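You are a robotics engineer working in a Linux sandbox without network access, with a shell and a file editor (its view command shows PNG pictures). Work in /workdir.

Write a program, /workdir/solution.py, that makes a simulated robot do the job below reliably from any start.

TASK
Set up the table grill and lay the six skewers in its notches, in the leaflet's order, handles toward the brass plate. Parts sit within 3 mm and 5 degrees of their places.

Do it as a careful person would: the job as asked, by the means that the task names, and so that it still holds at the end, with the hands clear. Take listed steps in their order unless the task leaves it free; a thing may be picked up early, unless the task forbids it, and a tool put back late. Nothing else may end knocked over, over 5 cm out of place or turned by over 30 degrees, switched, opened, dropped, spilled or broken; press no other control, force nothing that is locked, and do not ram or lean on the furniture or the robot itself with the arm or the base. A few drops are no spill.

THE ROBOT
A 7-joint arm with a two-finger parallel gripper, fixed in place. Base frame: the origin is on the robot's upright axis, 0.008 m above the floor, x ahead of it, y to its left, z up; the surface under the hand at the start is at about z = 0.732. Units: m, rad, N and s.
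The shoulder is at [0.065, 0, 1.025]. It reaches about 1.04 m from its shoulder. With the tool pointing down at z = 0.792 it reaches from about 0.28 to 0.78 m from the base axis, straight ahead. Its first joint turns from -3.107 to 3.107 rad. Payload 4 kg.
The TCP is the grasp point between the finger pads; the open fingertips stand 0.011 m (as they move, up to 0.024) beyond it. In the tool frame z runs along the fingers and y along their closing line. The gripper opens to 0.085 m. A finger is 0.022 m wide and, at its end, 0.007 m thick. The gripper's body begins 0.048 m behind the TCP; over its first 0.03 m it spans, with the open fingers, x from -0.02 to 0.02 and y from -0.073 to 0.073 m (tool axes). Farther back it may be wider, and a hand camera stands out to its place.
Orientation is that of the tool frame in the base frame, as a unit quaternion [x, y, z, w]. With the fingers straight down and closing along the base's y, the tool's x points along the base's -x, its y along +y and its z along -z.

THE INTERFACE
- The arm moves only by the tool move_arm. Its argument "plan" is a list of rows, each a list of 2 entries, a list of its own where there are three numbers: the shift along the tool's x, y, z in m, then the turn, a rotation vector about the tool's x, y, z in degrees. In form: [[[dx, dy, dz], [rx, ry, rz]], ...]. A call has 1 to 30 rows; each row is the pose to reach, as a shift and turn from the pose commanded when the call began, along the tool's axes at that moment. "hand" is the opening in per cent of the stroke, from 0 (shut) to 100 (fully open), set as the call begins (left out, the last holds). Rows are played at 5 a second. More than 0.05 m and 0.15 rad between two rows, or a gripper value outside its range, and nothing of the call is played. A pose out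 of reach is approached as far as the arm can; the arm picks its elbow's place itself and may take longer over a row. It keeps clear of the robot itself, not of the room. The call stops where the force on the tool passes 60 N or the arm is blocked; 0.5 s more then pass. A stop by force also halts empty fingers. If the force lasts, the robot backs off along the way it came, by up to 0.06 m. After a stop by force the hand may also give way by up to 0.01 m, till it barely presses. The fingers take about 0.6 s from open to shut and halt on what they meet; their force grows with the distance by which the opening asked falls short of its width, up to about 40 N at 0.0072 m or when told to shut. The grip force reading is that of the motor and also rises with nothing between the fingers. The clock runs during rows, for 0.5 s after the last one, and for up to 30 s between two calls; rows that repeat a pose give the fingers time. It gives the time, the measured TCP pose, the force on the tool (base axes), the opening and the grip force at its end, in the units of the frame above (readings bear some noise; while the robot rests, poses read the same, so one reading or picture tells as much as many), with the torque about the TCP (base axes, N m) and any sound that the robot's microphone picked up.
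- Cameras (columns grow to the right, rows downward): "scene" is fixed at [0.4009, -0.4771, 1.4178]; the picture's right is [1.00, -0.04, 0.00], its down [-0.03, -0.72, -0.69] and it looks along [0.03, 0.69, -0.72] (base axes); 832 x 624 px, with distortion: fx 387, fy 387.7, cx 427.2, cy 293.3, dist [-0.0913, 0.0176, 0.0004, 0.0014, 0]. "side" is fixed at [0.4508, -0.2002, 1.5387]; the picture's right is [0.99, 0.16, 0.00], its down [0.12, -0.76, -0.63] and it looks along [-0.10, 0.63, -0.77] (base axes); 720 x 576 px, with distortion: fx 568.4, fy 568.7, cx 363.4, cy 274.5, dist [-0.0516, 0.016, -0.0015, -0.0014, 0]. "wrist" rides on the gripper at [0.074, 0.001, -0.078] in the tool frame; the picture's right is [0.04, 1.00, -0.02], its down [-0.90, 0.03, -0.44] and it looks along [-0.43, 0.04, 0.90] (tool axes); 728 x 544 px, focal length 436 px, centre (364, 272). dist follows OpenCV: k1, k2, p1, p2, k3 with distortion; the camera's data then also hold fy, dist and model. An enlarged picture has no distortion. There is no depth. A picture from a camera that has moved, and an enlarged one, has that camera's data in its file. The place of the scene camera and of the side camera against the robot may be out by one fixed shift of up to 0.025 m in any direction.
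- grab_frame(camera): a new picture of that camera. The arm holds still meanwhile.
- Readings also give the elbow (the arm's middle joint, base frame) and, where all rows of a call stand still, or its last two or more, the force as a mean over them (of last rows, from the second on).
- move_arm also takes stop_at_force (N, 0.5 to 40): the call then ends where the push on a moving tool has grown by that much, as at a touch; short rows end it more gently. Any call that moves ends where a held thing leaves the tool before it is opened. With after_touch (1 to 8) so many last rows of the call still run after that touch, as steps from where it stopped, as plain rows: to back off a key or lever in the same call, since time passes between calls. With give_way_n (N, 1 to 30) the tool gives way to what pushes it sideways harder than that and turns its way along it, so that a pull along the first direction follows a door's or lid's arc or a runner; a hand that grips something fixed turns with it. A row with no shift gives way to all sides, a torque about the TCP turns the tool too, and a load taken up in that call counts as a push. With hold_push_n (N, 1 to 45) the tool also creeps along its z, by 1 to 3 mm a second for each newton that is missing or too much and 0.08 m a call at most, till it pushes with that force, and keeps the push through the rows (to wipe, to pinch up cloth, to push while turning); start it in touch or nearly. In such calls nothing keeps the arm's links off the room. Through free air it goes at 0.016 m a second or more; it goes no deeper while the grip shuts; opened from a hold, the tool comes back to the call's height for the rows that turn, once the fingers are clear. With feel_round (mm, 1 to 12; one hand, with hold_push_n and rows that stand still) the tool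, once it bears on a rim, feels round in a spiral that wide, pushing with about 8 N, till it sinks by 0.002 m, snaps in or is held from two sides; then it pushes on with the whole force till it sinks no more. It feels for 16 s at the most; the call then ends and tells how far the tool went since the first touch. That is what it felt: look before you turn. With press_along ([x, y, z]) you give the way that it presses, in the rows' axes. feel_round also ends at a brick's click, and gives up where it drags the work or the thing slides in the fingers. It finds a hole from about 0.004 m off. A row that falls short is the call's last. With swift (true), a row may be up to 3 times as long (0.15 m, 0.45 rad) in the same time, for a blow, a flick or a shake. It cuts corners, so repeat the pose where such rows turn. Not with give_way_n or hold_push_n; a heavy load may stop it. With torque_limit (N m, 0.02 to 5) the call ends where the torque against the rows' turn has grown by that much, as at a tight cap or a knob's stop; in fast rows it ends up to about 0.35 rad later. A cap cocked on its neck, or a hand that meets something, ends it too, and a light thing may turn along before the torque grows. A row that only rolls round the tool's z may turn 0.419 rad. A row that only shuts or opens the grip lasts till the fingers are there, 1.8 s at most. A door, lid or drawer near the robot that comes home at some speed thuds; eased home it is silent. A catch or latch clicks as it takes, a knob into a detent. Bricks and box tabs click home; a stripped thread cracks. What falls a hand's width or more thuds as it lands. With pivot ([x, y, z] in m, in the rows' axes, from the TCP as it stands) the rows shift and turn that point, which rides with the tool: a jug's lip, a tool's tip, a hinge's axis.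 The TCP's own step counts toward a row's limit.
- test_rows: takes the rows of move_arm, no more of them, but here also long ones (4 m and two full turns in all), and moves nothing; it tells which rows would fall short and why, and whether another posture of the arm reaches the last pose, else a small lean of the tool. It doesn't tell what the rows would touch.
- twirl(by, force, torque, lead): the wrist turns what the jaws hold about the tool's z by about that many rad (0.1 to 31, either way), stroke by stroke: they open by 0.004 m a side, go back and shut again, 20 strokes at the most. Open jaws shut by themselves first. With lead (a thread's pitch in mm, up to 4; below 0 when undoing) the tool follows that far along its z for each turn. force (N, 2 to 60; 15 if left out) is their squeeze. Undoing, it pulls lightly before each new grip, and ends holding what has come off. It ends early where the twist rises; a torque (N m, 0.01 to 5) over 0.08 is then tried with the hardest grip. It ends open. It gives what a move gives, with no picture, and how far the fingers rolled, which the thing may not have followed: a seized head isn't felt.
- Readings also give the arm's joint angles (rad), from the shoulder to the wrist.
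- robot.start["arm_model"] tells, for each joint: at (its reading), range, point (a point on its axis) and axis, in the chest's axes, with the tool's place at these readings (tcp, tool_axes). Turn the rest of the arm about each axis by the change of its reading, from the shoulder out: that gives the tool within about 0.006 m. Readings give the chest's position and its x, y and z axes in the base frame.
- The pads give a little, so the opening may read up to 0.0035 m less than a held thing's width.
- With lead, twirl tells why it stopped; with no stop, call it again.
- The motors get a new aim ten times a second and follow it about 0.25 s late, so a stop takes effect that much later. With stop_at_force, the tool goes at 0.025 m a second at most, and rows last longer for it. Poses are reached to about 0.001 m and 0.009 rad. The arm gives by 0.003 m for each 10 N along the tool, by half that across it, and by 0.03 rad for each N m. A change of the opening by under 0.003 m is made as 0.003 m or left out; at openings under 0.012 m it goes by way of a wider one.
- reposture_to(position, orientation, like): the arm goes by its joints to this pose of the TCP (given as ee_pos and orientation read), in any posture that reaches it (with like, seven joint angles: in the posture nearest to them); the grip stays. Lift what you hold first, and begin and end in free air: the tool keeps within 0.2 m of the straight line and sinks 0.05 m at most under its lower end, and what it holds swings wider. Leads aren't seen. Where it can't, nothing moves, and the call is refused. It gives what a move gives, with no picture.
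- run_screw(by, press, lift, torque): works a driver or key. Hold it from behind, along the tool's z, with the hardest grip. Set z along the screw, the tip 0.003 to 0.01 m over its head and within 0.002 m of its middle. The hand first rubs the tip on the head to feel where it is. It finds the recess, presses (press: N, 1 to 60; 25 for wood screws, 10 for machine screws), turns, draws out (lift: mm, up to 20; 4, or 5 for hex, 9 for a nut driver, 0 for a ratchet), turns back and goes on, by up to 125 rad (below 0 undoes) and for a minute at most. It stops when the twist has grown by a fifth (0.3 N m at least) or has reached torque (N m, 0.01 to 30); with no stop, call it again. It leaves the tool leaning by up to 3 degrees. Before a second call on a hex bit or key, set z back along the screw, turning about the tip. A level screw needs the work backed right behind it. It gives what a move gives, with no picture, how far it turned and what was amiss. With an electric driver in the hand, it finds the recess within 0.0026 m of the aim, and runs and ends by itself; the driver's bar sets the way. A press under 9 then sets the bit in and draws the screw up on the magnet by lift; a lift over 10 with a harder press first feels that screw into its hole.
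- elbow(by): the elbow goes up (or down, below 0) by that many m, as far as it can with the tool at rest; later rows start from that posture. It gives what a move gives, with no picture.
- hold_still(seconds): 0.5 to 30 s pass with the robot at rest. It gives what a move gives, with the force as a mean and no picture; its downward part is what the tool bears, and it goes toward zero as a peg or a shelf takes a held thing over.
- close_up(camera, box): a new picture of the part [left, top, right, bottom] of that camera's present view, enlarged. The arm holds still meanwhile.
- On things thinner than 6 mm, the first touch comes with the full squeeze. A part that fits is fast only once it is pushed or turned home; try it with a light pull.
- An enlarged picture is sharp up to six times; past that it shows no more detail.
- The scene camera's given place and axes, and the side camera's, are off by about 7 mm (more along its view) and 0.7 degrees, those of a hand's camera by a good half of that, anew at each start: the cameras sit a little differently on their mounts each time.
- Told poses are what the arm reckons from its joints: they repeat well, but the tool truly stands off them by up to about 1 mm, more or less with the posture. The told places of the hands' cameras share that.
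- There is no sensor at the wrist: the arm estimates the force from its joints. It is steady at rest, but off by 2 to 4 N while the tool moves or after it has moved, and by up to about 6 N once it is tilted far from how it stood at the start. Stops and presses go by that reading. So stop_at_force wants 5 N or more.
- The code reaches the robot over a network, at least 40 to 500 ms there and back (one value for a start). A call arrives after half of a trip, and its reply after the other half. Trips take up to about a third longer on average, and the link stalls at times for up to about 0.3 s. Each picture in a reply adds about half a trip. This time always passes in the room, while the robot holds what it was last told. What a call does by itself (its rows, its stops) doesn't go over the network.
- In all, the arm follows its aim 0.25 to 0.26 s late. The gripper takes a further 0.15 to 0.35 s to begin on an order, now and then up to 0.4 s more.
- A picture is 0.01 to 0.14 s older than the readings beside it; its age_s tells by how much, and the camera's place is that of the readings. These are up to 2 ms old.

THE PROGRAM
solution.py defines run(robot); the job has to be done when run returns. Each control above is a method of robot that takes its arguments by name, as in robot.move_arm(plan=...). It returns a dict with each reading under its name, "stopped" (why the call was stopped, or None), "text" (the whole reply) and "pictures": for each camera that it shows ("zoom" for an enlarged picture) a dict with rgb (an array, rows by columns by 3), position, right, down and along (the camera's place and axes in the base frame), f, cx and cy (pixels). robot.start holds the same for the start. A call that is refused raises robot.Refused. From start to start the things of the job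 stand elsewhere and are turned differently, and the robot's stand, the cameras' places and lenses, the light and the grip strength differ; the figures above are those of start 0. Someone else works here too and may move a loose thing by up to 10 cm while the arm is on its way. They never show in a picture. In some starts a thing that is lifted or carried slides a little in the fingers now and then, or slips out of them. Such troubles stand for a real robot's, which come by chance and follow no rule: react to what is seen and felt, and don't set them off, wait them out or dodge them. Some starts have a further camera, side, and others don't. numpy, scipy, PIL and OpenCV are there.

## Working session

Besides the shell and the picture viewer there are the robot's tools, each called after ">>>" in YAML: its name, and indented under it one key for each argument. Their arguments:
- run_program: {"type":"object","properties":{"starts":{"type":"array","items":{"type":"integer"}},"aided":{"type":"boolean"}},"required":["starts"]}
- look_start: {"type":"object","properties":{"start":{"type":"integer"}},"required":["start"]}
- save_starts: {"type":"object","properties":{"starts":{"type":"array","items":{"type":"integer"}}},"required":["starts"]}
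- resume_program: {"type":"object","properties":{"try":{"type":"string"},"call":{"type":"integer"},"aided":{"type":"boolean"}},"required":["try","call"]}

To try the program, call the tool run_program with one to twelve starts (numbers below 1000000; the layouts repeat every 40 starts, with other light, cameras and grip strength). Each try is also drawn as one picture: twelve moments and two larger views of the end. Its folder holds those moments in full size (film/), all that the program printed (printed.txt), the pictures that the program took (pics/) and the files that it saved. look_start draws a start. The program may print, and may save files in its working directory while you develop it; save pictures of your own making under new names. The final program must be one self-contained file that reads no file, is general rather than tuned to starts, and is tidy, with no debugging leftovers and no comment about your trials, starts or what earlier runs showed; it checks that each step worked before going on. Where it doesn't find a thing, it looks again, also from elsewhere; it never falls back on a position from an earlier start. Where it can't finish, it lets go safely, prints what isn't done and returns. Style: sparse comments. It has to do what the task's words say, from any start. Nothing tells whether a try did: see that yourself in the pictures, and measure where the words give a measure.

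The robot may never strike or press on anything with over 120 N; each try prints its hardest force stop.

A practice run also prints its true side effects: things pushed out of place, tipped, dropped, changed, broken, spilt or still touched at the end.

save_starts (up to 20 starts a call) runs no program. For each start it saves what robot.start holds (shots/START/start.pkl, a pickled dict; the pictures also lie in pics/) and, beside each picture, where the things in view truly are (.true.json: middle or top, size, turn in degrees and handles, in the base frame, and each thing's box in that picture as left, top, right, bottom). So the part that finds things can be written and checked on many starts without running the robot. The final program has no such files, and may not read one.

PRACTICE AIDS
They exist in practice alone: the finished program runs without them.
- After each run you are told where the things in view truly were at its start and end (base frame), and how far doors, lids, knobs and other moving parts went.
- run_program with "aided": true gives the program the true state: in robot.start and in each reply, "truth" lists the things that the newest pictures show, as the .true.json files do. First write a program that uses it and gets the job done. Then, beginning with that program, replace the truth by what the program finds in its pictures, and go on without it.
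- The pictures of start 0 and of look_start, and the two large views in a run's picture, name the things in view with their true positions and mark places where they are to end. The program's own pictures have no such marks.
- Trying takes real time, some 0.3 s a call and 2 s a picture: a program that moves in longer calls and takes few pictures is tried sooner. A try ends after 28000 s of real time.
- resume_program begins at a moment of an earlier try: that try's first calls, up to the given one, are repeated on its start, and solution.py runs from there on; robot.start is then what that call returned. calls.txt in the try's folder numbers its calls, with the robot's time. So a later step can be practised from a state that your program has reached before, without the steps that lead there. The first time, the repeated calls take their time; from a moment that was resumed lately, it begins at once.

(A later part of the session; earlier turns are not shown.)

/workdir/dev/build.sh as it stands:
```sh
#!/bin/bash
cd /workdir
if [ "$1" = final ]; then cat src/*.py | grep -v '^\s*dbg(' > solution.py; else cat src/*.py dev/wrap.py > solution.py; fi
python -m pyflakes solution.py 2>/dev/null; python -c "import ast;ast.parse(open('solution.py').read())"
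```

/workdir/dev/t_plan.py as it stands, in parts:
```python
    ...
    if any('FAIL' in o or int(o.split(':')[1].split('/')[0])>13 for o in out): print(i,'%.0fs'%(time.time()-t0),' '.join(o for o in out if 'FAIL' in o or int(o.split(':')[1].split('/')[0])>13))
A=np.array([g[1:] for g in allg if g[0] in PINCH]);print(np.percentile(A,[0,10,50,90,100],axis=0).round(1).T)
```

```bash
cd /workdir && cat src/50_scene.py src/60_grasp.py
```

```text
# ---------------------------------------------------------------- what stands where

USUAL_TABLE = 0.735
CLEAR = 0.135
SIZES = (0.89, 0.93, 0.97, 1.01, 1.05)
SURE = {"grill": 0.55, "basket": 0.75, "rail": 0.72, "skewer": 0.55}
SWEEP = ((0, 0), (-0.18, 0), (-0.15, 0.3), (0.05, 0.3), (0.05, -0.3), (-0.15, -0.3), (-0.1, -0.52), (-0.1, 0.52))
RESTING_HEIGHTS = {BASKET: (0,), RAIL: (0,), FALLEN_RAIL: (7,), SKEWER: (PLATE_FLOOR + FOOD_R, FOOD_R)}


def fit_plane(points):
    """The leaning plane that holds most of the points; x is level, z points up and out."""
    trios = points[np.random.default_rng(0).integers(len(points), size=(3, 3000))]
    normals = unit(np.cross(trios[1] - trios[0], trios[2] - trios[0]))
    near = np.abs(normals @ points.T - (normals * trios[0]).sum(1)[:, None]) < 2 * MM
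    points = points[near[np.argmax(near.sum(1) * (np.abs(np.abs(normals[:, 2]) - 0.5) < 0.4))]]
    normal = np.linalg.svd(points - points.mean(0))[2][2]
    normal *= np.sign(normal[2])
    level, plane = unit(np.cross(UP, normal)), frame(points.mean(0))
    plane[:3, :3] = np.c_[level, np.cross(normal, level), normal]
    return plane


def coincide(a, b):
    return a.shape.name == b.shape.name and min(a.distance(b.place), b.distance(a.place)) < 3 * MM


def look_alike(views, a, b):
    """Whether two parts would make the same picture in one of these views."""
    aside = min(np.linalg.norm(np.cross(unit(a.place - view.pose[:3, 3]), b.place - a.place)) for view in views)
    return coincide(a, b) or a.kind == b.kind and aside < 15 * MM and abs(a.pose[:3, 0] @ b.pose[:3, 0]) > 0.9


def distinct(things, same=coincide):
    """Of things that are one and the same, keep the best seen."""
    kept = []
    for thing in sorted(things, key=lambda t: -t.support * t.seen):
        if not any(same(thing, other) for other in kept):
            kept.append(thing)
    return kept


def freedom(shape, shift, turn):
    """Leeway in every way that shows in a shape's outline."""
    return shift, shift, shift, turn if shape is BASKET else 0, turn, turn, 0


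class Scene:
    """The grill's frame has the brass plate on its -y side. A loose part without support is only a guess."""

    def __init__(self, arm):
        self.arm, self.table, self.loose, self.placed, self.slack = arm, USUAL_TABLE, [], {}, 0.0
        self.grill = self.leaflet = self.palette = self.scale = None

    def obstacles(self, but=None):
        parts = [thing for thing in self.loose if thing.support and thing is not but]
        return [self.grill, self.leaflet, *self.placed.values(), *parts]

    def go(self, target, above=0.03, load=np.zeros((0, 3))):
        """Travel over the things on the table and round the leaflet, with a load of points in tool axes."""
        arm, points = self.arm, np.vstack([hand_points(STROKE), load])
        widest = arm.polar(self.grill.place)[0] + (0.02 if self.leaflet else -0.08) if self.grill else 0.5
        for _ in range(3):
            for radius in np.linspace(max(widest, 0.36), max(widest - 0.16, 0.36), 5):
                route = arm.route(target, self.table + CLEAR + above, radius)
                room = [self.leaflet.distance(apply(pose, points)).min() if self.leaflet else 1 for pose in route]
                if min(room) >= min(0.035, room[0], room[-1]):
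                    break
            stopped = arm.play(route)
            if not stopped or apart(arm.pose, target)[0] < 5 * MM and apart(arm.pose, target)[1] < 3 * DEG:
                return
            if "out of reach" not in stopped and "left the tool" not in stopped:
                break
            widest -= 0.05
        raise Trouble("the arm was stopped on its way")

    def look(self, tool):
        self.go(tool)
        if self.arm.opening < 0.9 * STROKE:
            self.arm.grip(STROKE)
        return self.arm.look()

    def look_from(self, eye, orientation):
        return self.look(self.arm.with_camera_at(eye, orientation))

    def look_twice(self, point, yaw, height):
        """Two views down on a point, from either side of a line with this yaw."""
        arm = self.arm
        radius, azimuth = arm.polar(point)
        lean = np.interp(radius, (0.32, 0.46), (0, 22 * DEG))
        orientation = frame(turn=UP * wrap(4 * (yaw - azimuth)) / 4) @ arm.facing(point, 0, lean)
        sight = (orientation @ arm.mount)[:3, 2]
        middle = arm.with_camera_at(point + height * sight / sight[2], orientation)
        tools = [frame(side * 0.06 * heading(yaw + np.pi / 2)) @ middle for side in (1, -1)]
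        shift = max(((arm.within_reach(tool, 0.012) - tool)[:3, 3] for tool in tools), key=np.linalg.norm)
        return [self.look(frame(shift) @ tool) for tool in sorted(tools, key=lambda t: apart(t, arm.pose)[0])]

    def overview(self, azimuth, radius):
        eye = np.array([*(self.arm.shoulder + radius * heading(azimuth))[:2], self.table + 0.52])
        return self.look_from(eye, self.arm.facing(eye, 0, 26 * DEG))

    def find_grill(self, shift):
        here, views, found = self.arm.polar(self.arm.pose[:3, 3])[1], [], []
        for azimuth in sorted(np.arange(-40, 111, 30) * DEG, key=lambda a: abs(a - here) + 0.6 * abs(a - 0.6)):
            view = self.overview(azimuth + 5 * shift, 0.5 - shift)
            views.append(view)
            self.palette = Palette(views, self.table)
            guesses = search(view, self.palette, GRILL, frame([*view.pose[:2, 3], self.table]), SIZES, 3)
            found += [fit([view], guess, (20, 20, 0, 0, 0, 10, 3)) for guess in guesses]
            self.grill = best_seen(thing for thing in found if thing.seen > 0.4)
            dbg('grill', [(round(g.support, 2), round(f.support, 2), round(f.seen, 2)) for g, f in zip(guesses, found[-3:])])
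            if self.grill and self.grill.support > 0.78 and self.grill.seen > 0.6:
                break
        if not self.grill or self.grill.support < SURE["grill"]:
            raise Trouble("the grill was not found")

    def survey(self):
        """Find and measure the grill, looking again from elsewhere if need be; gives the leaflet's order."""
        for shift in ((0, 0, 0), (0.02, 0.02, 0.04), (-0.03, -0.03, 0.02)):
            try:
                self.find_grill(shift[2])
                return self.measure(np.array(shift))
            except Trouble as trouble:
                print(f"Looking again: {trouble}.")
        raise Trouble("the grill and its leaflet could not be made out")

    def measure(self, shift):
        """Look at the grill from all round, to calibrate the camera and to read the leaflet."""
        arm, centre = self.arm, self.grill.place + shift
        radius, azimuth = arm.polar(centre)
        out, left = heading(azimuth), heading(azimuth + np.pi / 2)
        if self.grill.pose[:3, 1] @ out < 0:
            self.grill.pose = self.grill.pose @ HALF_TURN
        front = -self.grill.pose[:3, 1]
        askew = wrap(yaw_of(self.grill.pose) + np.pi / 2 - azimuth)
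        side = -1 if askew > 0 else 1
        wide = [self.overview(azimuth + turn * DEG, radius - 0.04) for turn in (30, 0, -30)]
        stations = [(-90, 0, -0.1 * side * left + 0.33 * UP), (0, 12, 0.05 * out + 0.30 * UP),
                    (90, 0, 0.1 * side * left + 0.33 * UP), (130, 15, -0.1 * out + 0.16 * side * left + 0.36 * UP),
                    (165, 12, -0.04 * out - 0.08 * left + 0.37 * UP), (165, 22, -0.14 * out + 0.04 * left + 0.31 * UP),
                    (min(165, 180 - abs(askew) / DEG), 5, 0.22 * front + 0.28 * UP)]
        near = [self.look_from(centre + offset, arm.facing(centre + offset, side * twist * DEG, lean * DEG))
                for twist, lean, offset in stations]
        arm.correction, points = calibrate(wide + near)
        self.palette = Palette(wide, self.table)
        guesses = [guess for rise in (-0.012, 0, 0.012, 0.024)
                   for guess in search(near[1], self.palette, GRILL, raised(self.grill.pose, rise), SIZES, 1, 0.22,
                                       yaws=np.arange(-4, 5, 2) * DEG)]
        fits = [fit(wide + near[:3], guess, (20, 20, 20, 0, 0, 10, 5), 6 * MM) for guess in guesses]
        self.grill = fit(near, max(fits, key=lambda t: t.support), (5, 5, 5, 0, 0, 2, 2), 2 * MM)
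        self.table, self.scale = self.grill.place[2], self.grill.scale
        dbg('calib', len(points), (arm.correction * 1e3).round(1), [round(f.support, 2) for f in fits], chk(self.grill))
        if self.grill.support < SURE["grill"]:
            raise Trouble("the grill could not be measured")
        if not self.brass_in_front(near[-1]):
            self.grill.pose = self.grill.pose @ HALF_TURN
        self.loose = distinct(t for view in wide for shape in (BASKET, RAIL, SKEWER) for t in self.spot(view, shape))
        dbg('loose', *[chk(t) for t in self.loose], sep='\n      ')
        return self.read_leaflet(near[3:], points)

    def brass_in_front(self, view):
        spots = self.grill.point([(x, -57, z) for x in range(-30, 31, 3) for z in range(30, 66, 3)])
        colour = sample(cv2.blur(view.tones, (3, 3)), view.project(spots)) - self.palette.white
        dbg('brass', np.mean(colour[:, 2] > 0.3), view.shows(spots).mean(), np.percentile(colour[:, 2], [10, 50, 75, 90]).round(2))
        return np.mean(colour[:, 2] > 0.3) > 0.15

    def read_leaflet(self, views, points):
        gap = self.grill.distance(points)
        points = points[(points[:, 2] > self.table + 0.015) & (gap > 0.02) & (gap < 0.45)]
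        if len(points) < 12:
            raise Trouble("the leaflet was not found")
        plane = fit_plane(points)
        guesses = [guess for view in views for guess in search(view, self.palette, LEAFLET, plane,
                                                               np.arange(0.34, 0.48, 0.008), 1, 0.35, 1.2 * MM, [0])]
        self.leaflet = max((fit(views, guess, (9, 9, 1, 0, 0, 2, 3), 2 * MM) for guess in guesses),
                           key=lambda t: t.support * t.seen)
        readings = [tuple(self.palette.food(view, self.leaflet.point(FOOD_SPOTS[:, [1, 0, 2]] * [1, 1, 0] + [x, 0, 0]))
                          for x in NOTCHES) for view in views]
        dbg('leaflet', [round(g.support, 2) for g in guesses], self.leaflet.support, self.leaflet.scale, [''.join(str(k)[0] for k in r) for r in readings])
        readings = [reading for reading in readings if all(reading)]
        if not readings or self.leaflet.support < 0.6:
            raise Trouble("the leaflet could not be read")
        return max(readings, key=readings.count)

    def level(self, point, millimetres, yaw=0.0):
        return frame([*point[:2], self.table + millimetres * MM * self.scale], UP * yaw)

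    def kind_of(self, views, thing):
        if thing.shape is not SKEWER:
            return thing.kind
        spots = thing.point(FOOD_SPOTS)
        kinds = {self.palette.food(view, spots) for view in views if view.shows(spots).mean() > 0.3}
        return kinds.pop() if len(kinds) == 1 else None

    def is_there(self, views, thing, slack=0.0):
        return (thing.support > SURE[thing.shape.name] - slack and thing.seen > 0.7
                and thing.kind and thing.kind == self.kind_of(views, thing))

    def candidates(self, view, shape, height, radius):
        guesses = search(view, self.palette, shape, self.level(view.pose[:3, 3], height), [self.scale],
                         10 if shape is SKEWER else 5, radius)
        for guess in guesses:
            guess.kind = self.kind_of([view], guess)
        return guesses

    def spot(self, view, shape, radius=0.6):
        """The parts of this shape that a view shows lying on the table or on a plate."""
        fits = [fit([view], guess, FLAT) for guess in self.candidates(view, shape, RESTING_HEIGHTS[shape][0], radius)
                if guess.kind and (guess.support > 0.4 or shape is not SKEWER)]
        return distinct(thing for thing in fits if self.is_loose([view], thing))

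    def refine(self, views, guess):
        """Fit a part as resting level on the table or a plate or, where that fits clearly worse, freely in space."""
        free = fit_lengthwise(views, guess, freedom(guess.shape, 5, 3))
        rests = [self.level(free.place, height, yaw_of(free.pose)) for height in RESTING_HEIGHTS[free.shape]]
        options = [fit(views, free.at(pose), FLAT) for pose in rests if apart(pose, free.pose)[0] < 0.02] + [free]
        if free.shape is SKEWER:
            free.pose = free.pose @ frame(turn=(-np.arctan2(*free.pose[2, 1:3]), 0, 0))
        return next(option for option in options if option.support > max(t.support for t in options) - 0.06)

    def is_loose(self, views, thing):
        """Whether all these views show a part that is clear of the table and the grill's walls, and not a placed one."""
        return (self.is_there(views, thing, self.slack) and all(view.shows(thing.place[None])[0] for view in views)
                and np.vstack(thing.boxes())[:, 2].min() > self.table - 6 * MM
                and self.grill.distance(thing.place) > -3 * MM
                and not any(look_alike(views, thing, other) for other in self.placed.values()))

    def seek(self, views, kind, hints=()):
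        """The loose parts of this kind in two views, however they lie."""
        found, eye = list(hints), views[0].pose[:3, 3]
        for shape in {"basket": [BASKET], "rail": [RAIL, FALLEN_RAIL]}.get(kind, [SKEWER]):
            lowest = RESTING_HEIGHTS[shape][-1]
            for height in (lowest, lowest + 40, lowest + 80):
                for guess in [g for g in self.candidates(views[0], shape, height, 0.35) if g.kind == kind][:3]:
                    found.append(self.refine(views, guess))
                    if found[-1].support < SURE[shape.name] + 0.15:
                        rises = np.outer(np.linspace(-0.03, 0.03, 7), unit(eye - guess.place))
                        wide = hunt(views, self.palette, [guess.at(frame(rise) @ guess.pose @ turn) for rise in rises
                                                          for turn in (frame(), HALF_TURN)],
                                    np.multiply(freedom(shape, 5, 5), (2, 1, 1, 3, 4, 1, 0)))
                        found.append(self.refine(views, wide))
        found = distinct((t for t in found if self.is_loose(views, t)), functools.partial(look_alike, views))
        dbg('seek', *[chk(t) for t in found], sep='\n      ')
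        return found

    def note(self, found):
        self.loose = found + [t for t in self.loose if not any(coincide(t, other) for other in found)]

    def suspect(self, thing):
        """Note that a part may have fallen from here."""
        below = self.level(thing.place, RESTING_HEIGHTS[thing.shape][0], yaw_of(thing.pose))
        if all(other.support or other.kind != thing.kind or apart(other.pose, below)[0] > 0.1 for other in self.loose):
            self.loose.append(Thing(thing.shape, below, thing.scale, kind=thing.kind))

    def examine(self, guess):
        """Look closely where a loose part should be, and note what is there; gives the part if it lies as thought."""
        self.loose.remove(guess)
        views = self.look_twice(guess.point((-25 if guess.shape is SKEWER else 0, 0, 0)), yaw_of(guess.pose),
                                0.27 if guess.support else 0.38)
        if guess.shape is not BASKET:
            self.note(self.spot(views[0], SKEWER if guess.shape is SKEWER else RAIL, 0.3))
        thing = self.refine(views, guess)
        dbg('examine', chk(thing))
        plain = self.is_loose(views, thing) and thing.support > SURE[thing.shape.name] + 0.12
        found = [thing] if plain else self.seek(views, guess.kind, [thing])
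        self.note(found)
        return next((thing for thing in found if guess.support and np.linalg.norm(thing.place - guess.place) < 0.03
                     and abs(thing.pose[:3, 0] @ guess.pose[:3, 0]) > 0.9), None)

    def find(self, kind, near):
        """Yield the loose parts of this kind, the nearest to a point first; then search the whole table for more."""
        out, offered = heading(self.arm.polar(self.grill.place)[1]), []
        for sweep in (None, *SWEEP):
            if sweep:
                point = self.grill.place + sweep[0] * out + sweep[1] * np.cross(UP, out)
                views = self.look_twice(point, self.arm.polar(point)[1], 0.38)
                self.note(self.seek(views, kind) or self.seek(views[::-1], kind))
            for _ in range(6):
                guesses = [t for t in self.loose if t.kind == kind and not any(coincide(t, other) for other in offered)]
                guesses.sort(key=lambda t: np.linalg.norm(t.place - near) * bool(t.support))
                if guesses and (thing := self.examine(guesses[0])):
                    offered.append(thing)
                    yield thing
        self.slack = 0.08

    def look_at_grill(self):
        """Two views down on the grill, which is followed if it has been moved."""
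        for height in (0.28, 0.4, 0.28):
            views = self.look_twice(self.grill.point((0, -25, RIM)), yaw_of(self.grill.pose) + np.pi / 2, height)
            grill = fit(views, self.grill, (3, 3, 0, 0, 0, 1, 0))
            dbg('grill', chk(grill))
            if grill.support > 0.65:
                self.grill = grill
                return views
            guesses = search(views[0], self.palette, self.grill.shape, self.grill.pose, [self.scale], 3, 0.3,
                             yaws=np.arange(-60, 61, 3) * DEG)
            grill = best_seen([grill] + [fit(views, guess, FLAT) for guess in guesses])
            if grill.support > SURE["grill"]:
                self.grill = grill
        if grill.support < SURE["grill"]:
            raise Trouble("the grill is not to be seen")
        return views


# ---------------------------------------------------------------- choosing a grasp

# The fingers close along a part's y and reach down to a floor. In its own mm and degrees, best choices first.
Grip = namedtuple("Grip", "width middle floors spots plays leans rolls tilts")
LEANS = range(-24, 25, 6)
GRIPS = {BASKET: Grip(14, 36, (30,), (0,), (22,), LEANS, (0,), [(0, 0, 0)]),
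         RAIL: Grip(14, 10, (4, 12), either_way(40), (20, 8), LEANS, either_way(8, 16),
                    [(angle, 0, 0) for angle in either_way(1.5, 3, 4, 5, 6)]),
         FALLEN_RAIL: Grip(26, 2, (-3, 0), either_way(40), (20, 8), LEANS, (0,),
                           [(angle, 0, 0) for angle in either_way(5)]),
         SKEWER: Grip(2 * FOOD_R, 0, (-7.5, -4), (-14, -20, -8, -26, -2), (8, 4.5), range(-42, 43, 6),
                      either_way(7, 14), [(0, angle, 0) for angle in either_way(3, 6)])}
CORNER_GRIP = Grip(29, 13, (-6.5,), (0,), (9,), (0,), (50, -50), [(angle, 0, 0) for angle in either_way(4, 8, 12)[1:]])
HANDLE_GRIP = Grip(2 * HANDLE_R, 0, (-6, -3), (-92, -110), (12, 7), range(-36, 37, 6), either_way(7, 14), [])

# The tool's pose in the part's frame: as the fingers close, and once the part has lined up with their pads.
Grasp = namedtuple("Grasp", "cost hold settled pivot width opening grip")
IMPOSSIBLE, CRAMPED = 100, 30


@functools.lru_cache(None)
def hand_points(opening):
    """Points on the fingers, the gripper's body and the camera, in tool axes."""
    points = [a + (b - a) * share for hull in finger_hulls(opening)
              for a, b in itertools.combinations(hull, 2) for share in np.linspace(0, 1, 5)]
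    points += [radius * heading(a * DEG) + z * UP for a in range(0, 360, 45)
               for radius, z in ((0.042, -0.09), (0.05, -0.16), (0.055, -0.24), (0.06, -0.32))]
    points += itertools.product((-0.075, 0.1), (-0.045, 0, 0.045), (-0.07, -0.13))
    return np.unique(np.round(points, 4), axis=0)


def grasps(thing, grip, variant):
    """All ways to apply a grip. Each variant prefers another floor and spot."""
    size = MM * thing.scale
    width = grip.width * size
    best_floor = np.take(grip.floors, variant, mode="wrap")
    best_spot = np.take(grip.spots[:3], variant // 2, mode="wrap")
    for yaw, floor, spot, lean, roll in itertools.product((0, 180), grip.floors, grip.spots, grip.leans, grip.rolls):
        pivot = np.array([spot, 0, grip.middle]) * size
        hold = frame(pivot, (0, lean * DEG, 0)) @ frame(turn=UP * yaw * DEG) @ DOWN
        rolled = frame(turn=(roll * DEG, 0, 0), pivot=pivot)
        corners = apply(rolled @ hold, [(x, y, fingertip(width)) for x in (-0.011, 0.011)
                                        for y in (-width / 2 - 2 * MM, width / 2 + 2 * MM)])
        hold = drawn_back(hold, (corners[:, 2].min() - floor * size) / (rolled @ hold)[2, 2])
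        cost = (lean / 30) ** 2 + (abs(roll) - abs(grip.rolls[0])) / 4 + abs(spot - best_spot) / 8
        cost += 3 * (floor != best_floor) + 5 * (spot not in grip.spots[:3])
        for narrowed, play in enumerate(grip.plays):
            yield Grasp(cost + narrowed, rolled @ hold, rolled @ hold if grip is CORNER_GRIP else hold,
                        pivot, width, width + play * MM, grip)


def strain(arm, tool):
    """What a tool pose costs for want of reach and of play in the wrist, and for its slant."""
    spare = min(arm.spare_reach(tool), np.linalg.norm(arm.wrist(tool) - arm.shoulder) - FOLDED)
    if spare < 0:
        return IMPOSSIBLE
    return (np.interp(spare, (0, 0.004, 0.02), (5, 1.5, 0)) + 8 * (1 + tool[2, 2])
            + np.interp(abs(arm.twist(tool)) / DEG, (0, 160, 172, 180), (0, 0.3, 3, 8)))


def crowding(tool, opening, obstacles):
    """What a tool pose costs for want of room."""
    points = apply(tool, hand_points(opening))
    room = min(thing.distance(points).min() for thing in obstacles)
    return np.interp(room, (-0.006, -0.002, 0, 0.002, 0.006), (IMPOSSIBLE, CRAMPED, 10, 4, 0))


def choose_tilt(arm, grasp, goal, entry, obstacles):
    """The cost of setting a part down at a goal, and the tool's pose for it: tilted a little where reach is short."""
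    best = IMPOSSIBLE, None
    for tilt in grasp.grip.tilts:
        tool = goal @ frame(turn=np.multiply(tilt, DEG), pivot=grasp.pivot) @ grasp.settled
        cost = np.linalg.norm(tilt) * (0.4 if grasp.grip is CORNER_GRIP else 3)
        if cost < best[0]:
            cost += strain(arm, raised(tool, entry + 4 * MM))
        if cost < best[0]:
            cost += crowding(tool, grasp.opening, obstacles)
        if cost < best[0]:
            best = cost, tool
    return best


def choose_grasp(scene, thing, grip, goals=(), entry=0.0, variant=0):
    """The best grasp, if any, for taking a part and setting it down at one of some goals, and that goal."""
    arm, obstacles = scene.arm, scene.obstacles(but=thing)
    ground = np.clip(np.vstack(thing.boxes())[:, 2].min() + MM, scene.table, scene.table + PLATE_RIM * MM * scene.scale)
    options = [(grasp.cost + max(strain(arm, drawn_back(thing.pose @ grasp.hold, back)) for back in (0, 0.01)), grasp)
               for grasp in grasps(thing, grip, variant)]
    least, best = IMPOSSIBLE, (None, None)
    for cost, grasp in sorted(options, key=lambda option: option[0]):
        tool = thing.pose @ grasp.hold
        if cost >= least or apply(tool, hand_points(grasp.opening))[:, 2].min() < ground - MM:
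            continue
        cost += crowding(tool, grasp.opening, obstacles)
        for goal in goals or [None]:
            total = cost + (choose_tilt(arm, grasp, goal, entry, obstacles)[0] if goals and cost < least else 0)
            if total < least:
                least, best = total, (grasp._replace(cost=total), goal)
    dbg('grasp', *(['cost %.1f yaw %d' % (least, round(split(best[0].hold)[0] / DEG)), (np.arcsin(best[0].hold[:2, 2]) / DEG).round(), (best[0].hold[:3, 3] * 1e3).round(), round(best[0].opening * 1e3)] if best[0] else []))
    return best
```

```bash
cd /workdir && cat src/65_transfer.py src/70_job.py dev/wrap.py
```

```text
# ---------------------------------------------------------------- moving one part

IN_HAND = {"skewer": (0.5, 0.5, 1, 0, 1, 0.7, 0), "basket": (3, 1, 2, 0.3, 3, 1, 0), "rail": (3, 1, 3, 0.3, 3, 1, 0)}
SLID_SKEWER = (1, 0.5, 2, 0, 3, 0.7, 0)
STILL_THERE = {"skewer": 0.42, "basket": 0.45, "rail": 0.6}
NUDGES = ((0, 0), (0, 0), (1.2, 0), (-1.2, 0), (0, 1.2), (0, -1.2))


class Transfer:
    """Once taken, the held part has its pose in tool axes. The goal is in the grill's frame."""

    def __init__(self, scene, thing, grasp, goal=None, entry=0.0):
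        self.scene, self.arm, self.thing, self.grasp = scene, scene.arm, thing, grasp
        self.goal, self.entry, self.held = goal, entry, None

    def still_there(self):
        seen = fit([self.arm.look()], self.thing, (1, 1, 0, 0, 0, 0.5, 0), 3 * MM)
        dbg('still there', chk(seen))
        if seen.support < STILL_THERE[seen.shape.name]:
            raise Trouble("it is no longer where it was seen")

    def approach(self):
        arm, target = self.arm, self.thing.pose @ self.grasp.hold
        arm.grip(self.grasp.opening)
        self.scene.go(arm.within_reach(drawn_back(target, 0.04)))
        self.still_there()
        if arm.move(target, 4 * MM, stop_at_force=7) and apart(arm.pose, target)[0] > 2.5 * MM:
            raise Trouble("the fingers met something")
        self.still_there()

    def pinch(self):
        """Food bears a few newtons only, so the fingers close just far enough to touch it."""
        for less in np.geomspace(0.9, 4.5, 10):
            self.arm.grip(self.grasp.width - less * MM)
            squeeze = self.arm.steady_squeeze()
            dbg('pinch', less, self.arm.opening, squeeze)
            if squeeze > 0.6:
                return
            self.arm.release(self.grasp.opening)
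        raise Trouble("the fingers closed on nothing")

    def take(self):
        arm, thing, grasp = self.arm, self.thing, self.grasp
        self.approach()
        if thing.shape is SKEWER:
            self.pinch()
        else:
            arm.grip(0)
        off = (inverse(arm.pose) @ thing.pose @ grasp.hold)[:3, 3]
        dbg('width', arm.opening, arm.squeeze, (off * 1e3).round(1))
        if abs(arm.opening - grasp.width) > 5 * MM:
            raise Trouble("the fingers did not close on it")
        arm.held_width, self.held = arm.opening, thing.at(frame(off * [1, 0, 1]) @ inverse(grasp.settled))

    def inspect(self):
        """See how the part sits in the fingers now; gives the view with the part blanked out."""
        view, pivot, name = self.arm.look(), self.grasp.pivot, self.held.shape.name
        guess = self.held.at(view.tool @ self.held.pose)
        seen = fit([view], guess, IN_HAND[name], 2.5 * MM, pivot)
        leeway, margin = (SLID_SKEWER, 0.1) if name == "skewer" else (IN_HAND[name], 0.02)
        slides = [frame(-UP * drop * MM, (0, pitch * DEG, 0), pivot)
                  for drop in range(-3, 16, 3) for pitch in either_way(6, 12, 18)]
        slid = best_seen(fit([view], guess.at(guess.pose @ slide), leeway, 2.5 * MM, pivot) for slide in slides)
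        if slid.support > seen.support + margin:
            dbg('SLID', round(seen.support, 2), round(slid.support, 2))
            seen = slid
        dbg('in hand', (apply(inverse(guess.pose) @ seen.pose, pivot) * 1e3 - pivot * 1e3).round(1), (turn_of(inverse(guess.pose) @ seen.pose) / DEG).round(1), chk(seen), self.arm.squeeze)
        if seen.support > 0.4:
            self.held = seen.at(inverse(view.tool) @ seen.pose)
        for box in seen.boxes():
            view.hide(box)
        return view

    def seated(self):
        """The tool's pose that seats the part as it is held now."""
        grasp = self.grasp._replace(settled=inverse(self.held.pose))
        tool = choose_tilt(self.arm, grasp, self.scene.grill.pose @ self.goal, self.entry, self.scene.obstacles())[1]
        if tool is None:
            raise Trouble("it cannot be set down as it is held")
        return tool

    def ends(self):
        return self.held.point([(x, 0, 0) for x in self.held.shape.solids[0, :, 0] / MM])

    def bring(self):
        """Carry the part over the grill, and check both there."""
        arm, scene = self.arm, self.scene
        arm.move(arm.within_reach(raised(arm.aim, 0.03)), 0.01)
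        hover, load = raised(self.seated(), self.entry + 0.07), np.vstack(self.held.boxes())
        if self.grasp.grip is GRIPS[RAIL]:
            hover[:3, 3] += (scene.grill.place - hover[:3, 3] + 0.07 * hover[:3, 0]) * [1, 1, 0] + 0.02 * UP
        hanging = max(-(load @ tool[2, :3]).min() for tool in (arm.pose, hover))
        scene.go(arm.within_reach(hover), hanging, load)
        grill = fit([self.inspect()], scene.grill, (1, 1, 0, 0, 0, 0.4, 0), 2 * MM)
        dbg('check grill', chk(grill))
        if grill.seen > 0.1 and grill.support < 0.4:
            raise Trouble("the grill is no longer where it was seen")
        if grill.seen > 0.35:
            scene.grill = grill

    def lower(self, nudge):
        """Lower the part into its place; tells whether it went all the way."""
        arm, entry = self.arm, self.entry
        arm.move(arm.within_reach(raised(self.seated(), entry + 0.03)), 0.025)
        arm.move(arm.within_reach(raised(self.seated(), entry + 0.008)), 0.012)
        self.inspect()
        target = frame(self.scene.grill.pose[:3, :2] @ nudge * MM) @ self.seated()
        above, due = arm.within_reach(raised(target, entry + 3 * MM)), apply(target, self.ends())
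        arm.move(above, 0.006)
        arm.settle(above, self.ends(), 0.5 * MM)
        arm.move(raised(arm.aim, -entry - 3.5 * MM), 2.5 * MM, stop_at_force=8)
        dbg('down', ((apply(arm.pose, self.ends()) - due) @ self.scene.grill.pose[:3, :3] * 1e3).round(1).tolist(), 'slant %.0f' % (np.arccos(-target[2, 2]) / DEG))
        if self.grasp.grip is GRIPS[RAIL]:
            self.inspect()
        dbg('gap %.1f' % ((apply(arm.pose, self.ends()) - due)[:, 2].max() * 1e3))
        if (apply(arm.pose, self.ends()) - due)[:, 2].max() < 5 * MM:
            return True
        arm.move(arm.within_reach(raised(arm.aim, entry + 0.008)), 0.006)
        return False

    def put_back(self):
        arm, target = self.arm, self.thing.pose @ inverse(self.held.pose)
        self.scene.go(arm.within_reach(raised(target, 0.06)), 0.08)
        arm.move(arm.within_reach(raised(target, 0.03)))
        arm.move(target, 3 * MM, stop_at_force=8)

    def let_go(self):
        self.arm.release(self.grasp.opening)
        self.arm.move(self.arm.within_reach(drawn_back(self.arm.aim, 0.035)), 0.012)

    def carry(self):
        """Whatever happens, the hand ends empty and the part's likely whereabouts are noted."""
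        scene, thing = self.scene, self.thing
        try:
            self.take()
            scene.loose.remove(thing)
            self.bring()
            if not any(self.lower(nudge) for nudge in NUDGES):
                raise Trouble("it did not go into its place")
            scene.note([thing.at(scene.grill.pose @ self.goal)])
        except Trouble:
            if self.arm.held_width:
                scene.note([thing])
                self.put_back()
            elif self.held:
                scene.suspect(thing.at(self.arm.pose @ self.held.pose))
                scene.suspect(thing)
            raise
        finally:
            self.let_go()

    def slide(self, distance):
        """Shift the part sideways where it lies; the fingers stand loosely round it and turn to take up their play."""
        shift = frame(heading(yaw_of(self.thing.pose) + np.pi / 2) * distance)
        turn = frame(turn=UP * np.sign(distance) * 12 * DEG, pivot=apply(self.thing.pose, self.grasp.pivot))
        try:
            self.approach()
            self.arm.grip(self.grasp.width + 2 * MM)
            self.arm.move(self.arm.within_reach(shift @ turn @ self.arm.aim), 3 * MM, stop_at_force=6)
            self.thing.pose = shift @ self.thing.pose
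        finally:
            self.let_go()


# ---------------------------------------------------------------- the job

SEATED = {BASKET: (4, 4, 3, 2, 2, 2, 0), RAIL: (4, 4, 4, 0, 2, 2, 0), SKEWER: (4, 4, 0, 0, 0, 2, 0)}


class Slot:
    """A place on the grill, in its mm, and the height from which a part has to enter it straight."""

    def __init__(self, name, shape, kind, place, yaw, entry):
        self.name, self.shape, self.kind = name, shape, kind
        self.place, self.yaw, self.entry = np.array(place), yaw, entry
        self.tries = self.mishaps = 0

    def due(self, grill):
        pose = grill.pose @ frame(self.place * MM * grill.scale, UP * self.yaw * DEG)
        return Thing(self.shape, pose, grill.scale, kind=self.kind)


class Job:
    MOST_TRIES = 14

    def __init__(self, robot):
        self.arm = Arm(robot)
        self.scene = Scene(self.arm)
        self.slots, self.far_side = [], 1

    def prepare(self):
        self.arm.unfold()
        order, grill = self.scene.survey(), self.scene.grill
        self.far_side = np.sign(grill.pose[:3, 1] @ heading(self.arm.polar(grill.place)[1]))
        self.slots = [Slot(f"basket {i + 1}", BASKET, "basket", (x, 0, FLOOR), 90, RIM - FLOOR)
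                      for i, x in enumerate((-BAY_X, BAY_X))]
        self.slots += [Slot(f"rail {i + 1}", RAIL, "rail", (0, self.far_side * y, RIM), 0, PIN_TOP - RIM)
                       for i, y in enumerate((PIN_Y, -PIN_Y))]
        self.slots += [Slot(f"skewer {i + 1} ({kind})", SKEWER, kind, (NOTCHES[i], 0, RIM + NOTCH_FLOOR + ROD_R), 90,
                            RAIL_TOP - NOTCH_FLOOR) for i, kind in enumerate(order)]

    def make_room(self, thing):
        """Slide a skewer by its handle away from what lies against its food; tells whether that can be done."""
        scene, obstacles = self.scene, self.scene.obstacles(but=thing)

        def room(shift):
            points = thing.point([(x, shift, 0) for x in range(-120, 80, 10)])
            return min(other.distance(points).min() for other in obstacles)

        shifts = [side * far for side in (1, -1) for far in (10, 15, 20, 25, 30)
                  if min(room(side * near) for near in range(5, far + 1, 5)) > room(0)]
        grasp = choose_grasp(scene, thing, HANDLE_GRIP)[0]
        if not shifts or not grasp or thing.place[2] > scene.table + 0.025:
            return False
        Transfer(scene, thing, grasp).slide(max(shifts, key=room) * MM)
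        return True

    def stage(self, thing, slot):
        """The grip and place for a part's next move: a fallen rail is laid on the baskets' tabs and stood up there."""
        if thing.shape is not FALLEN_RAIL:
            return GRIPS[thing.shape], slot
        lying = Slot("tabs", FALLEN_RAIL, "rail", (0, 0, FLOOR + TAB_TOP + 7), 90 + 90 * self.far_side, 5)
        shift, turn = apart(thing.pose, lying.due(self.scene.grill).pose)
        if shift > 10 * MM or turn > 10 * DEG:
            return GRIPS[FALLEN_RAIL], lying
        thing.shape, thing.pose = RAIL, thing.pose @ frame((0, -13 * MM * thing.scale, 0), (-np.pi / 2, 0, 0))
        return CORNER_GRIP, Slot("tabs", RAIL, "rail", (0, 0, FLOOR + TAB_TOP), 0, 5)

    def fill(self, slot):
        """Make one move toward filling a slot."""
        scene = self.scene
        for thing in scene.find(slot.kind, slot.due(scene.grill).place):
            dbg('==', slot.name, 'FALLEN' * (thing.shape is FALLEN_RAIL), chk(thing))
            grip, place = self.stage(thing, slot)
            due, entry = place.due(scene.grill).pose, place.entry * MM * scene.scale
            goals = [due @ frame(turn=UP * turn * DEG) for turn in range(0, 360, thing.shape.turns)]
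            grasp, goal = choose_grasp(scene, thing, grip, goals, entry, max(slot.mishaps - 2, 0))
            cramped = not grasp or grasp.cost > CRAMPED and slot.tries < 4
            if thing.shape is SKEWER and cramped and self.make_room(thing):
                return
            if grasp:
                Transfer(scene, thing, grasp, inverse(scene.grill.pose) @ goal, entry).carry()
                return
        slot.tries += self.MOST_TRIES // 2
        raise Trouble("no such part was found that the hand can take")

    def expect_rails(self):
        """Give the grill's shape the rails that have been set on it."""
        scene = self.scene
        scene.grill.shape = grill_shape([
            slot.place[1] for slot in self.slots if slot.shape is RAIL
            and (slot in scene.placed or any(coincide(thing, slot.due(scene.grill)) for thing in scene.loose))])

    def review(self, shape):
        """Look which of the slots for this shape hold their parts true."""
        scene = self.scene
        self.expect_rails()
        views = scene.look_at_grill()
        scene.placed = {slot: slot.due(scene.grill) for slot in scene.placed}
        for slot in (slot for slot in self.slots if slot.shape is shape and slot.tries):
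            due = slot.due(scene.grill)
            part = fit_lengthwise(views, due, SEATED[shape])
            error, there = inverse(due.pose) @ part.pose, scene.is_there(views, part, 0.1)
            limit = 2.7 if slot in scene.placed or slot.tries > 2 else 2.0
            dbg('review', slot.name, (error[:3, 3] * 1e3).round(1), (turn_of(error) / DEG).round(1), chk(part))
            if (there and np.hypot(*error[:2, 3]) < limit * MM and abs(error[2, 3]) < 4 * MM
                    and np.linalg.norm(turn_of(error)) < (1.5 if shape is RAIL else 3.5) * DEG):
                scene.placed[slot] = due
                scene.loose = [thing for thing in scene.loose if not coincide(thing, due)]
            elif scene.placed.pop(slot, None) or there:
                dbg('NOT IN PLACE', slot.name)
                scene.note([part if there else due])

    def open_slots(self):
        return [slot for slot in self.slots if slot not in self.scene.placed]

    def work(self):
        for shape in (BASKET, RAIL, SKEWER):
            while todo := [s for s in self.open_slots() if s.shape is shape and s.tries < self.MOST_TRIES]:
                slot = todo[0]
                slot.tries += 1
                try:
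                    self.fill(slot)
                except Trouble as trouble:
                    print(f"{slot.name}: {trouble}.")
                    slot.mishaps += 1
                    dbg('TROUBLE', trouble)
                self.review(shape)
            if any(slot.shape is shape for slot in self.open_slots()):
                raise Trouble(f"not every {shape.name} could be placed")


def run(robot):
    job = Job(robot)
    try:
        job.prepare()
        job.work()
        print("The grill is set up and the six skewers lie in its notches.")
    except Trouble as trouble:
        undone = ", ".join(slot.name for slot in job.open_slots()) if job.slots else "the whole job"
        print(f"Stopped: {trouble}. Not done: {undone or 'the last check'}.")
    with contextlib.suppress(Trouble):
        job.arm.move(job.arm.within_reach(raised(job.arm.aim, 0.06)))


# ---- dev wrapper
import pickle as _pickle, time as _time, sys as _sys
_run = run
def truth_things(T,k=None):
    out=[]
    for t in T or []:
        n=t['name']
        sh=GRILL if n=='table grill' else BASKET if 'basket' in n else RAIL if 'rail' in n else SKEWER if 'skewer' in n else None
        if sh is None: continue
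        if sh is SKEWER: P=frame(t['centre'],UP*(t['yaw']+90+180*(t['tilt']>90))*DEG)@frame((0.0255*k,0,0))
        else: P=frame([*t['centre'][:2],t['foot_top_z'][0]],UP*(t['yaw']+90*(sh is BASKET))*DEG)
        out.append(Thing(sh,P,k,kind=n.split()[0] if sh is SKEWER else None));out[-1].tilt=t['tilt'];out[-1].raw=t
    return out
def chk(a):
    s = '%s s%.2f v%.2f' % (a.kind, a.support, a.seen)
    T = [t for t in truth_things(_L.truth, _L.k or 1) if t.shape.name == a.shape.name] 
    T += [t for t in _L.old if t.shape.name == a.shape.name and all(np.linalg.norm(u.place - a.place) > 0.03 for u in T)]
    if not T: return s + ' @%s' % np.r_[a.place * 1e3, yaw_of(a.pose) / DEG].round(1)
    t = min(T, key=lambda t: np.linalg.norm(t.place - a.place))
    d = inverse(t.pose) @ a.pose; y = wrap(yaw_of(d) * 360 / a.shape.turns) * a.shape.turns / 360
    return s + ' err%s%s%s' % (np.r_[d[:3, 3] * 1e3, y / DEG].round(1), ' tilt%d' % t.tilt if t.tilt else '', '' if t.kind == a.kind else ' WRONG KIND')
class _Log:
    def __init__(s, robot):
        s._r = robot; s.start = robot.start; s.Refused = robot.Refused; s.log = []; s.n = 0; s.truth = s.k = None; s.old = []; s.lines = []
        s._add('start', {}, robot.start)
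    def _add(s, name, kw, r):
        f = _sys._getframe(2); st = []
        while f and f.f_code.co_name != 'run': st.append(f.f_code.co_name); f = f.f_back
        e = {k: v for k, v in r.items() if k != 'pictures'}
        e['pictures'] = {k: {a: b for a, b in v.items() if a != 'rgb'} for k, v in r.get('pictures', {}).items()}
        s.log.append(dict(name=name, kw=kw, reply=e, stack=[x for x in st[::-1] if x[0] != '<'], n=s.n, t=_time.time()))
        if r.get('truth'):
            s.truth = r['truth']
            for t in s.truth:
                if t['name'] == 'table grill' and not s.k: s.k = t['size'][0] / 0.3
            if s.n < 35 and s.k and e['pictures']: s.old += truth_things(s.truth, s.k)
        if r.get('stopped'): s.lines.append('[%d] STOP %s %s' % (s.n, r['stopped'][:70], s.log[-1]['stack'][-4:]))
        for l in r.get('text', '').split('\n'):
            if 'sound' in l or 'heard' in l: s.lines.append('[%d] SOUND %s' % (s.n, l[:200]))
    def __getattr__(s, name):
        def call(**kw):
            s.n += 1
            try: r = getattr(s._r, name)(**kw)
            except s.Refused as e: s.n -= 1; dbg('REFUSED', name, e); raise
            s._add(name, kw, r); return r
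        return call
def dbg(*a, sep=' '): _L.lines.append(('[%d] ' % _L.n + sep.join(map(str, a))).replace('np.float64', ''))
def run(robot):
    global _L
    _L = _Log(robot); t = _time.time(); c = _time.process_time()
    np.set_printoptions(suppress=True, linewidth=200)
    _cal = calibrate
    def _save(views):
        r = _cal(views); np.save('corr.npy', r[0]); return r
    globals()['calibrate'] = _save
    try: _run(_L)
    finally:
        _pickle.dump(_L.log, open('log.pkl', 'wb'))
        open('dbg.txt', 'w').write('\n'.join(_L.lines) + '\n')
        print('real %.0f s, cpu %.0f s, %d calls' % (_time.time() - t, _time.process_time() - c, _L.n))
```

```bash
cd /workdir && sed -i "s/g\[0\] in PINCH/g[0] in ('mince','chicken','pepper')/" dev/t_plan.py && dev/build.sh && timeout 560 python dev/t_plan.py 2>&1 | tail -60
```

```text
     skewer 1 (mince) pepper 2.1 [0.012  0.0253 0.0045] strain 1.8
     skewer 1 (mince) basket 16.0 [ 0.006  -0.0218  0.025 ] strain 1.5
14 10s m:25/-6/3
17 14s r:14/-0/4
18 15s r:14/-0/4
[[  0.    1.3   3.7   5.4  24.7]
 [-12.   -6.   -0.    6.   12. ]
 [  4.5   4.5   4.5   8.    8. ]
 [-20.1 -14.1 -13.3 -13.   -7.6]
 [-14.    0.    0.    0.    7. ]]
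```

```bash
cd /workdir && ls old runs | tail -30 && cp -r src old/src_025 && dev/build.sh && wc solution.py && cat dev/sum.py
```

```text
021_start64
021_start65
021_start66
021_start67
021_start68
021_start69
021_start70
021_start71
021_start73
022_start42
022_start52
022_start59
022_start60
022_start65
022_start71
023_start42
023_start59
023_start65
024_start41
024_start44
024_start46
024_start48
024_start57
024_start60
024_start65
024_start75
024_start76
024_start77
024_start78
024_start79
 1580 10144 82642 solution.py
exec(open('dev/lib.py').read())
import re
def score(T,k):
    g=[t for t in T if t['name']=='table grill']
    if not g: return 'no grill'
    g=g[0];G=inverse(frame([*g['centre'][:2],g['centre'][2]-0.0431*k],UP*g['yaw']*DEG))
    P=[(t['name'],apply(G,t['centre'])*1e3,t['yaw']-g['yaw']+180*(t.get('tilt',0)>90 and 'skewer' in t['name'])) for t in T if 'centre' in t and 'yaw' in t]
    b=sorted([p[1] for p in P if 'basket' in p[0] and abs(p[1][1])<10 and abs(p[1][0])<80],key=lambda p:p[0])
    want=[('basket',(-BAY_X,0,51),180),('basket',(BAY_X,0,51),180),('rail',(0,PIN_Y,87.7),180),('rail',(0,-PIN_Y,87.7),180)]+[(n,(x,-25.5,92.3),360) for n,x in zip(['mince','chicken','pepper']*2,NOTCHES)]
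    m=[]
    for n,w,turn in want:
        w=np.array(w)*k;c=[p for p in P if n in p[0]]
        if not c: m.append(None);continue
        p=min(c,key=lambda p:np.linalg.norm(p[1]-w));m.append((n,w,p[1],(p[2]+turn/2)%turn-turn/2))
    good=[x for x in m if x and np.linalg.norm(x[2]-x[1])<6]
    rigid=[x for x in good if x[0] in('basket','rail')]
    a=np.clip(sum(x[1][0]*x[2][1]-x[1][1]*x[2][0] for x in rigid)/max(1,sum(x[1][:2]@x[1][:2] for x in rigid)),-.5*DEG,.5*DEG)
    out=[];ok=True
    for x in m:
        if not x: out.append('unseen');ok=False;continue
        e=apply(frame(turn=-UP*a),x[2])-x[1];bad=np.linalg.norm(e)>3 or abs(x[3])>5;ok&=not bad
        out.append(('%.1f'%np.linalg.norm(e) if x[0] in('basket','rail') or abs(e[0])>1.5 or abs(e[2])>1.5 else '%+.1f'%e[1])+'!'*int(bad))
    return ('OK  ' if ok else 'FAIL')+' '+' '.join(out)
if __name__=='__main__':
  for d in sorted(sum([glob.glob('runs/%s*'%a) for a in sys.argv[1:]],[])):
    r=Run(d);T=[e['reply']['truth'] for e in r.log if e['reply'].get('truth')];D=open(d+'/dbg.txt').read()
    S=[]
    for T1 in T[::-1][:12]: S+=[t for t in T1 if 'centre' in t and not any(u['name']==t['name'] and np.linalg.norm(np.subtract(u['centre'],t['centre']))<0.02 for u in S)]
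    for T1 in T[::-1]:
        if sum('basket' in u['name'] for u in S)<2: S+=[t for t in T1 if 'basket' in t['name'] and not any(np.linalg.norm(np.subtract(u['centre'],t['centre']))<0.02 for u in S)]
    print(d[5:],score(S,r.k) if T else '','| %d calls %.0fs'%(r.log[-1]['n'],[e['reply']['clock'] for e in r.log if 'clock' in e['reply']][-1]))
    def low(p): v=[float(x) for x in re.findall(p+r'.*? s(\d\.\d\d)',D)];return '%.2f'%min(v) if v else '-'
    if os.environ.get('LOW'): print('   low: still',low('still there'),'hand',low('in hand'),'chk',low('check grill'),'grill',low(r'\] grill grill'),'| grip',' '.join('%s%.0f'%(a[0],float(b)) for a,b in re.findall(r'== skewer . \((\w+)\)(?:(?!==).)*?width \S+ (\S+)',D,re.S)))
    ev=[]
    for l in D.split('\n'):
        if re.search('TROUBLE|SLID|NOT IN|REFUSED|SOUND|FALLEN|STOP(?!.*left the tool)',l): ev.append(re.sub(r"stopped in row (\d+): the force.*(approach|lower|put_back|slide).*",r'\2',' '.join(l.split())).replace('TROUBLE ','').replace(' out of the fingers','')[:48])
    if ev: print('    ',' '.join(ev[:24]))
```

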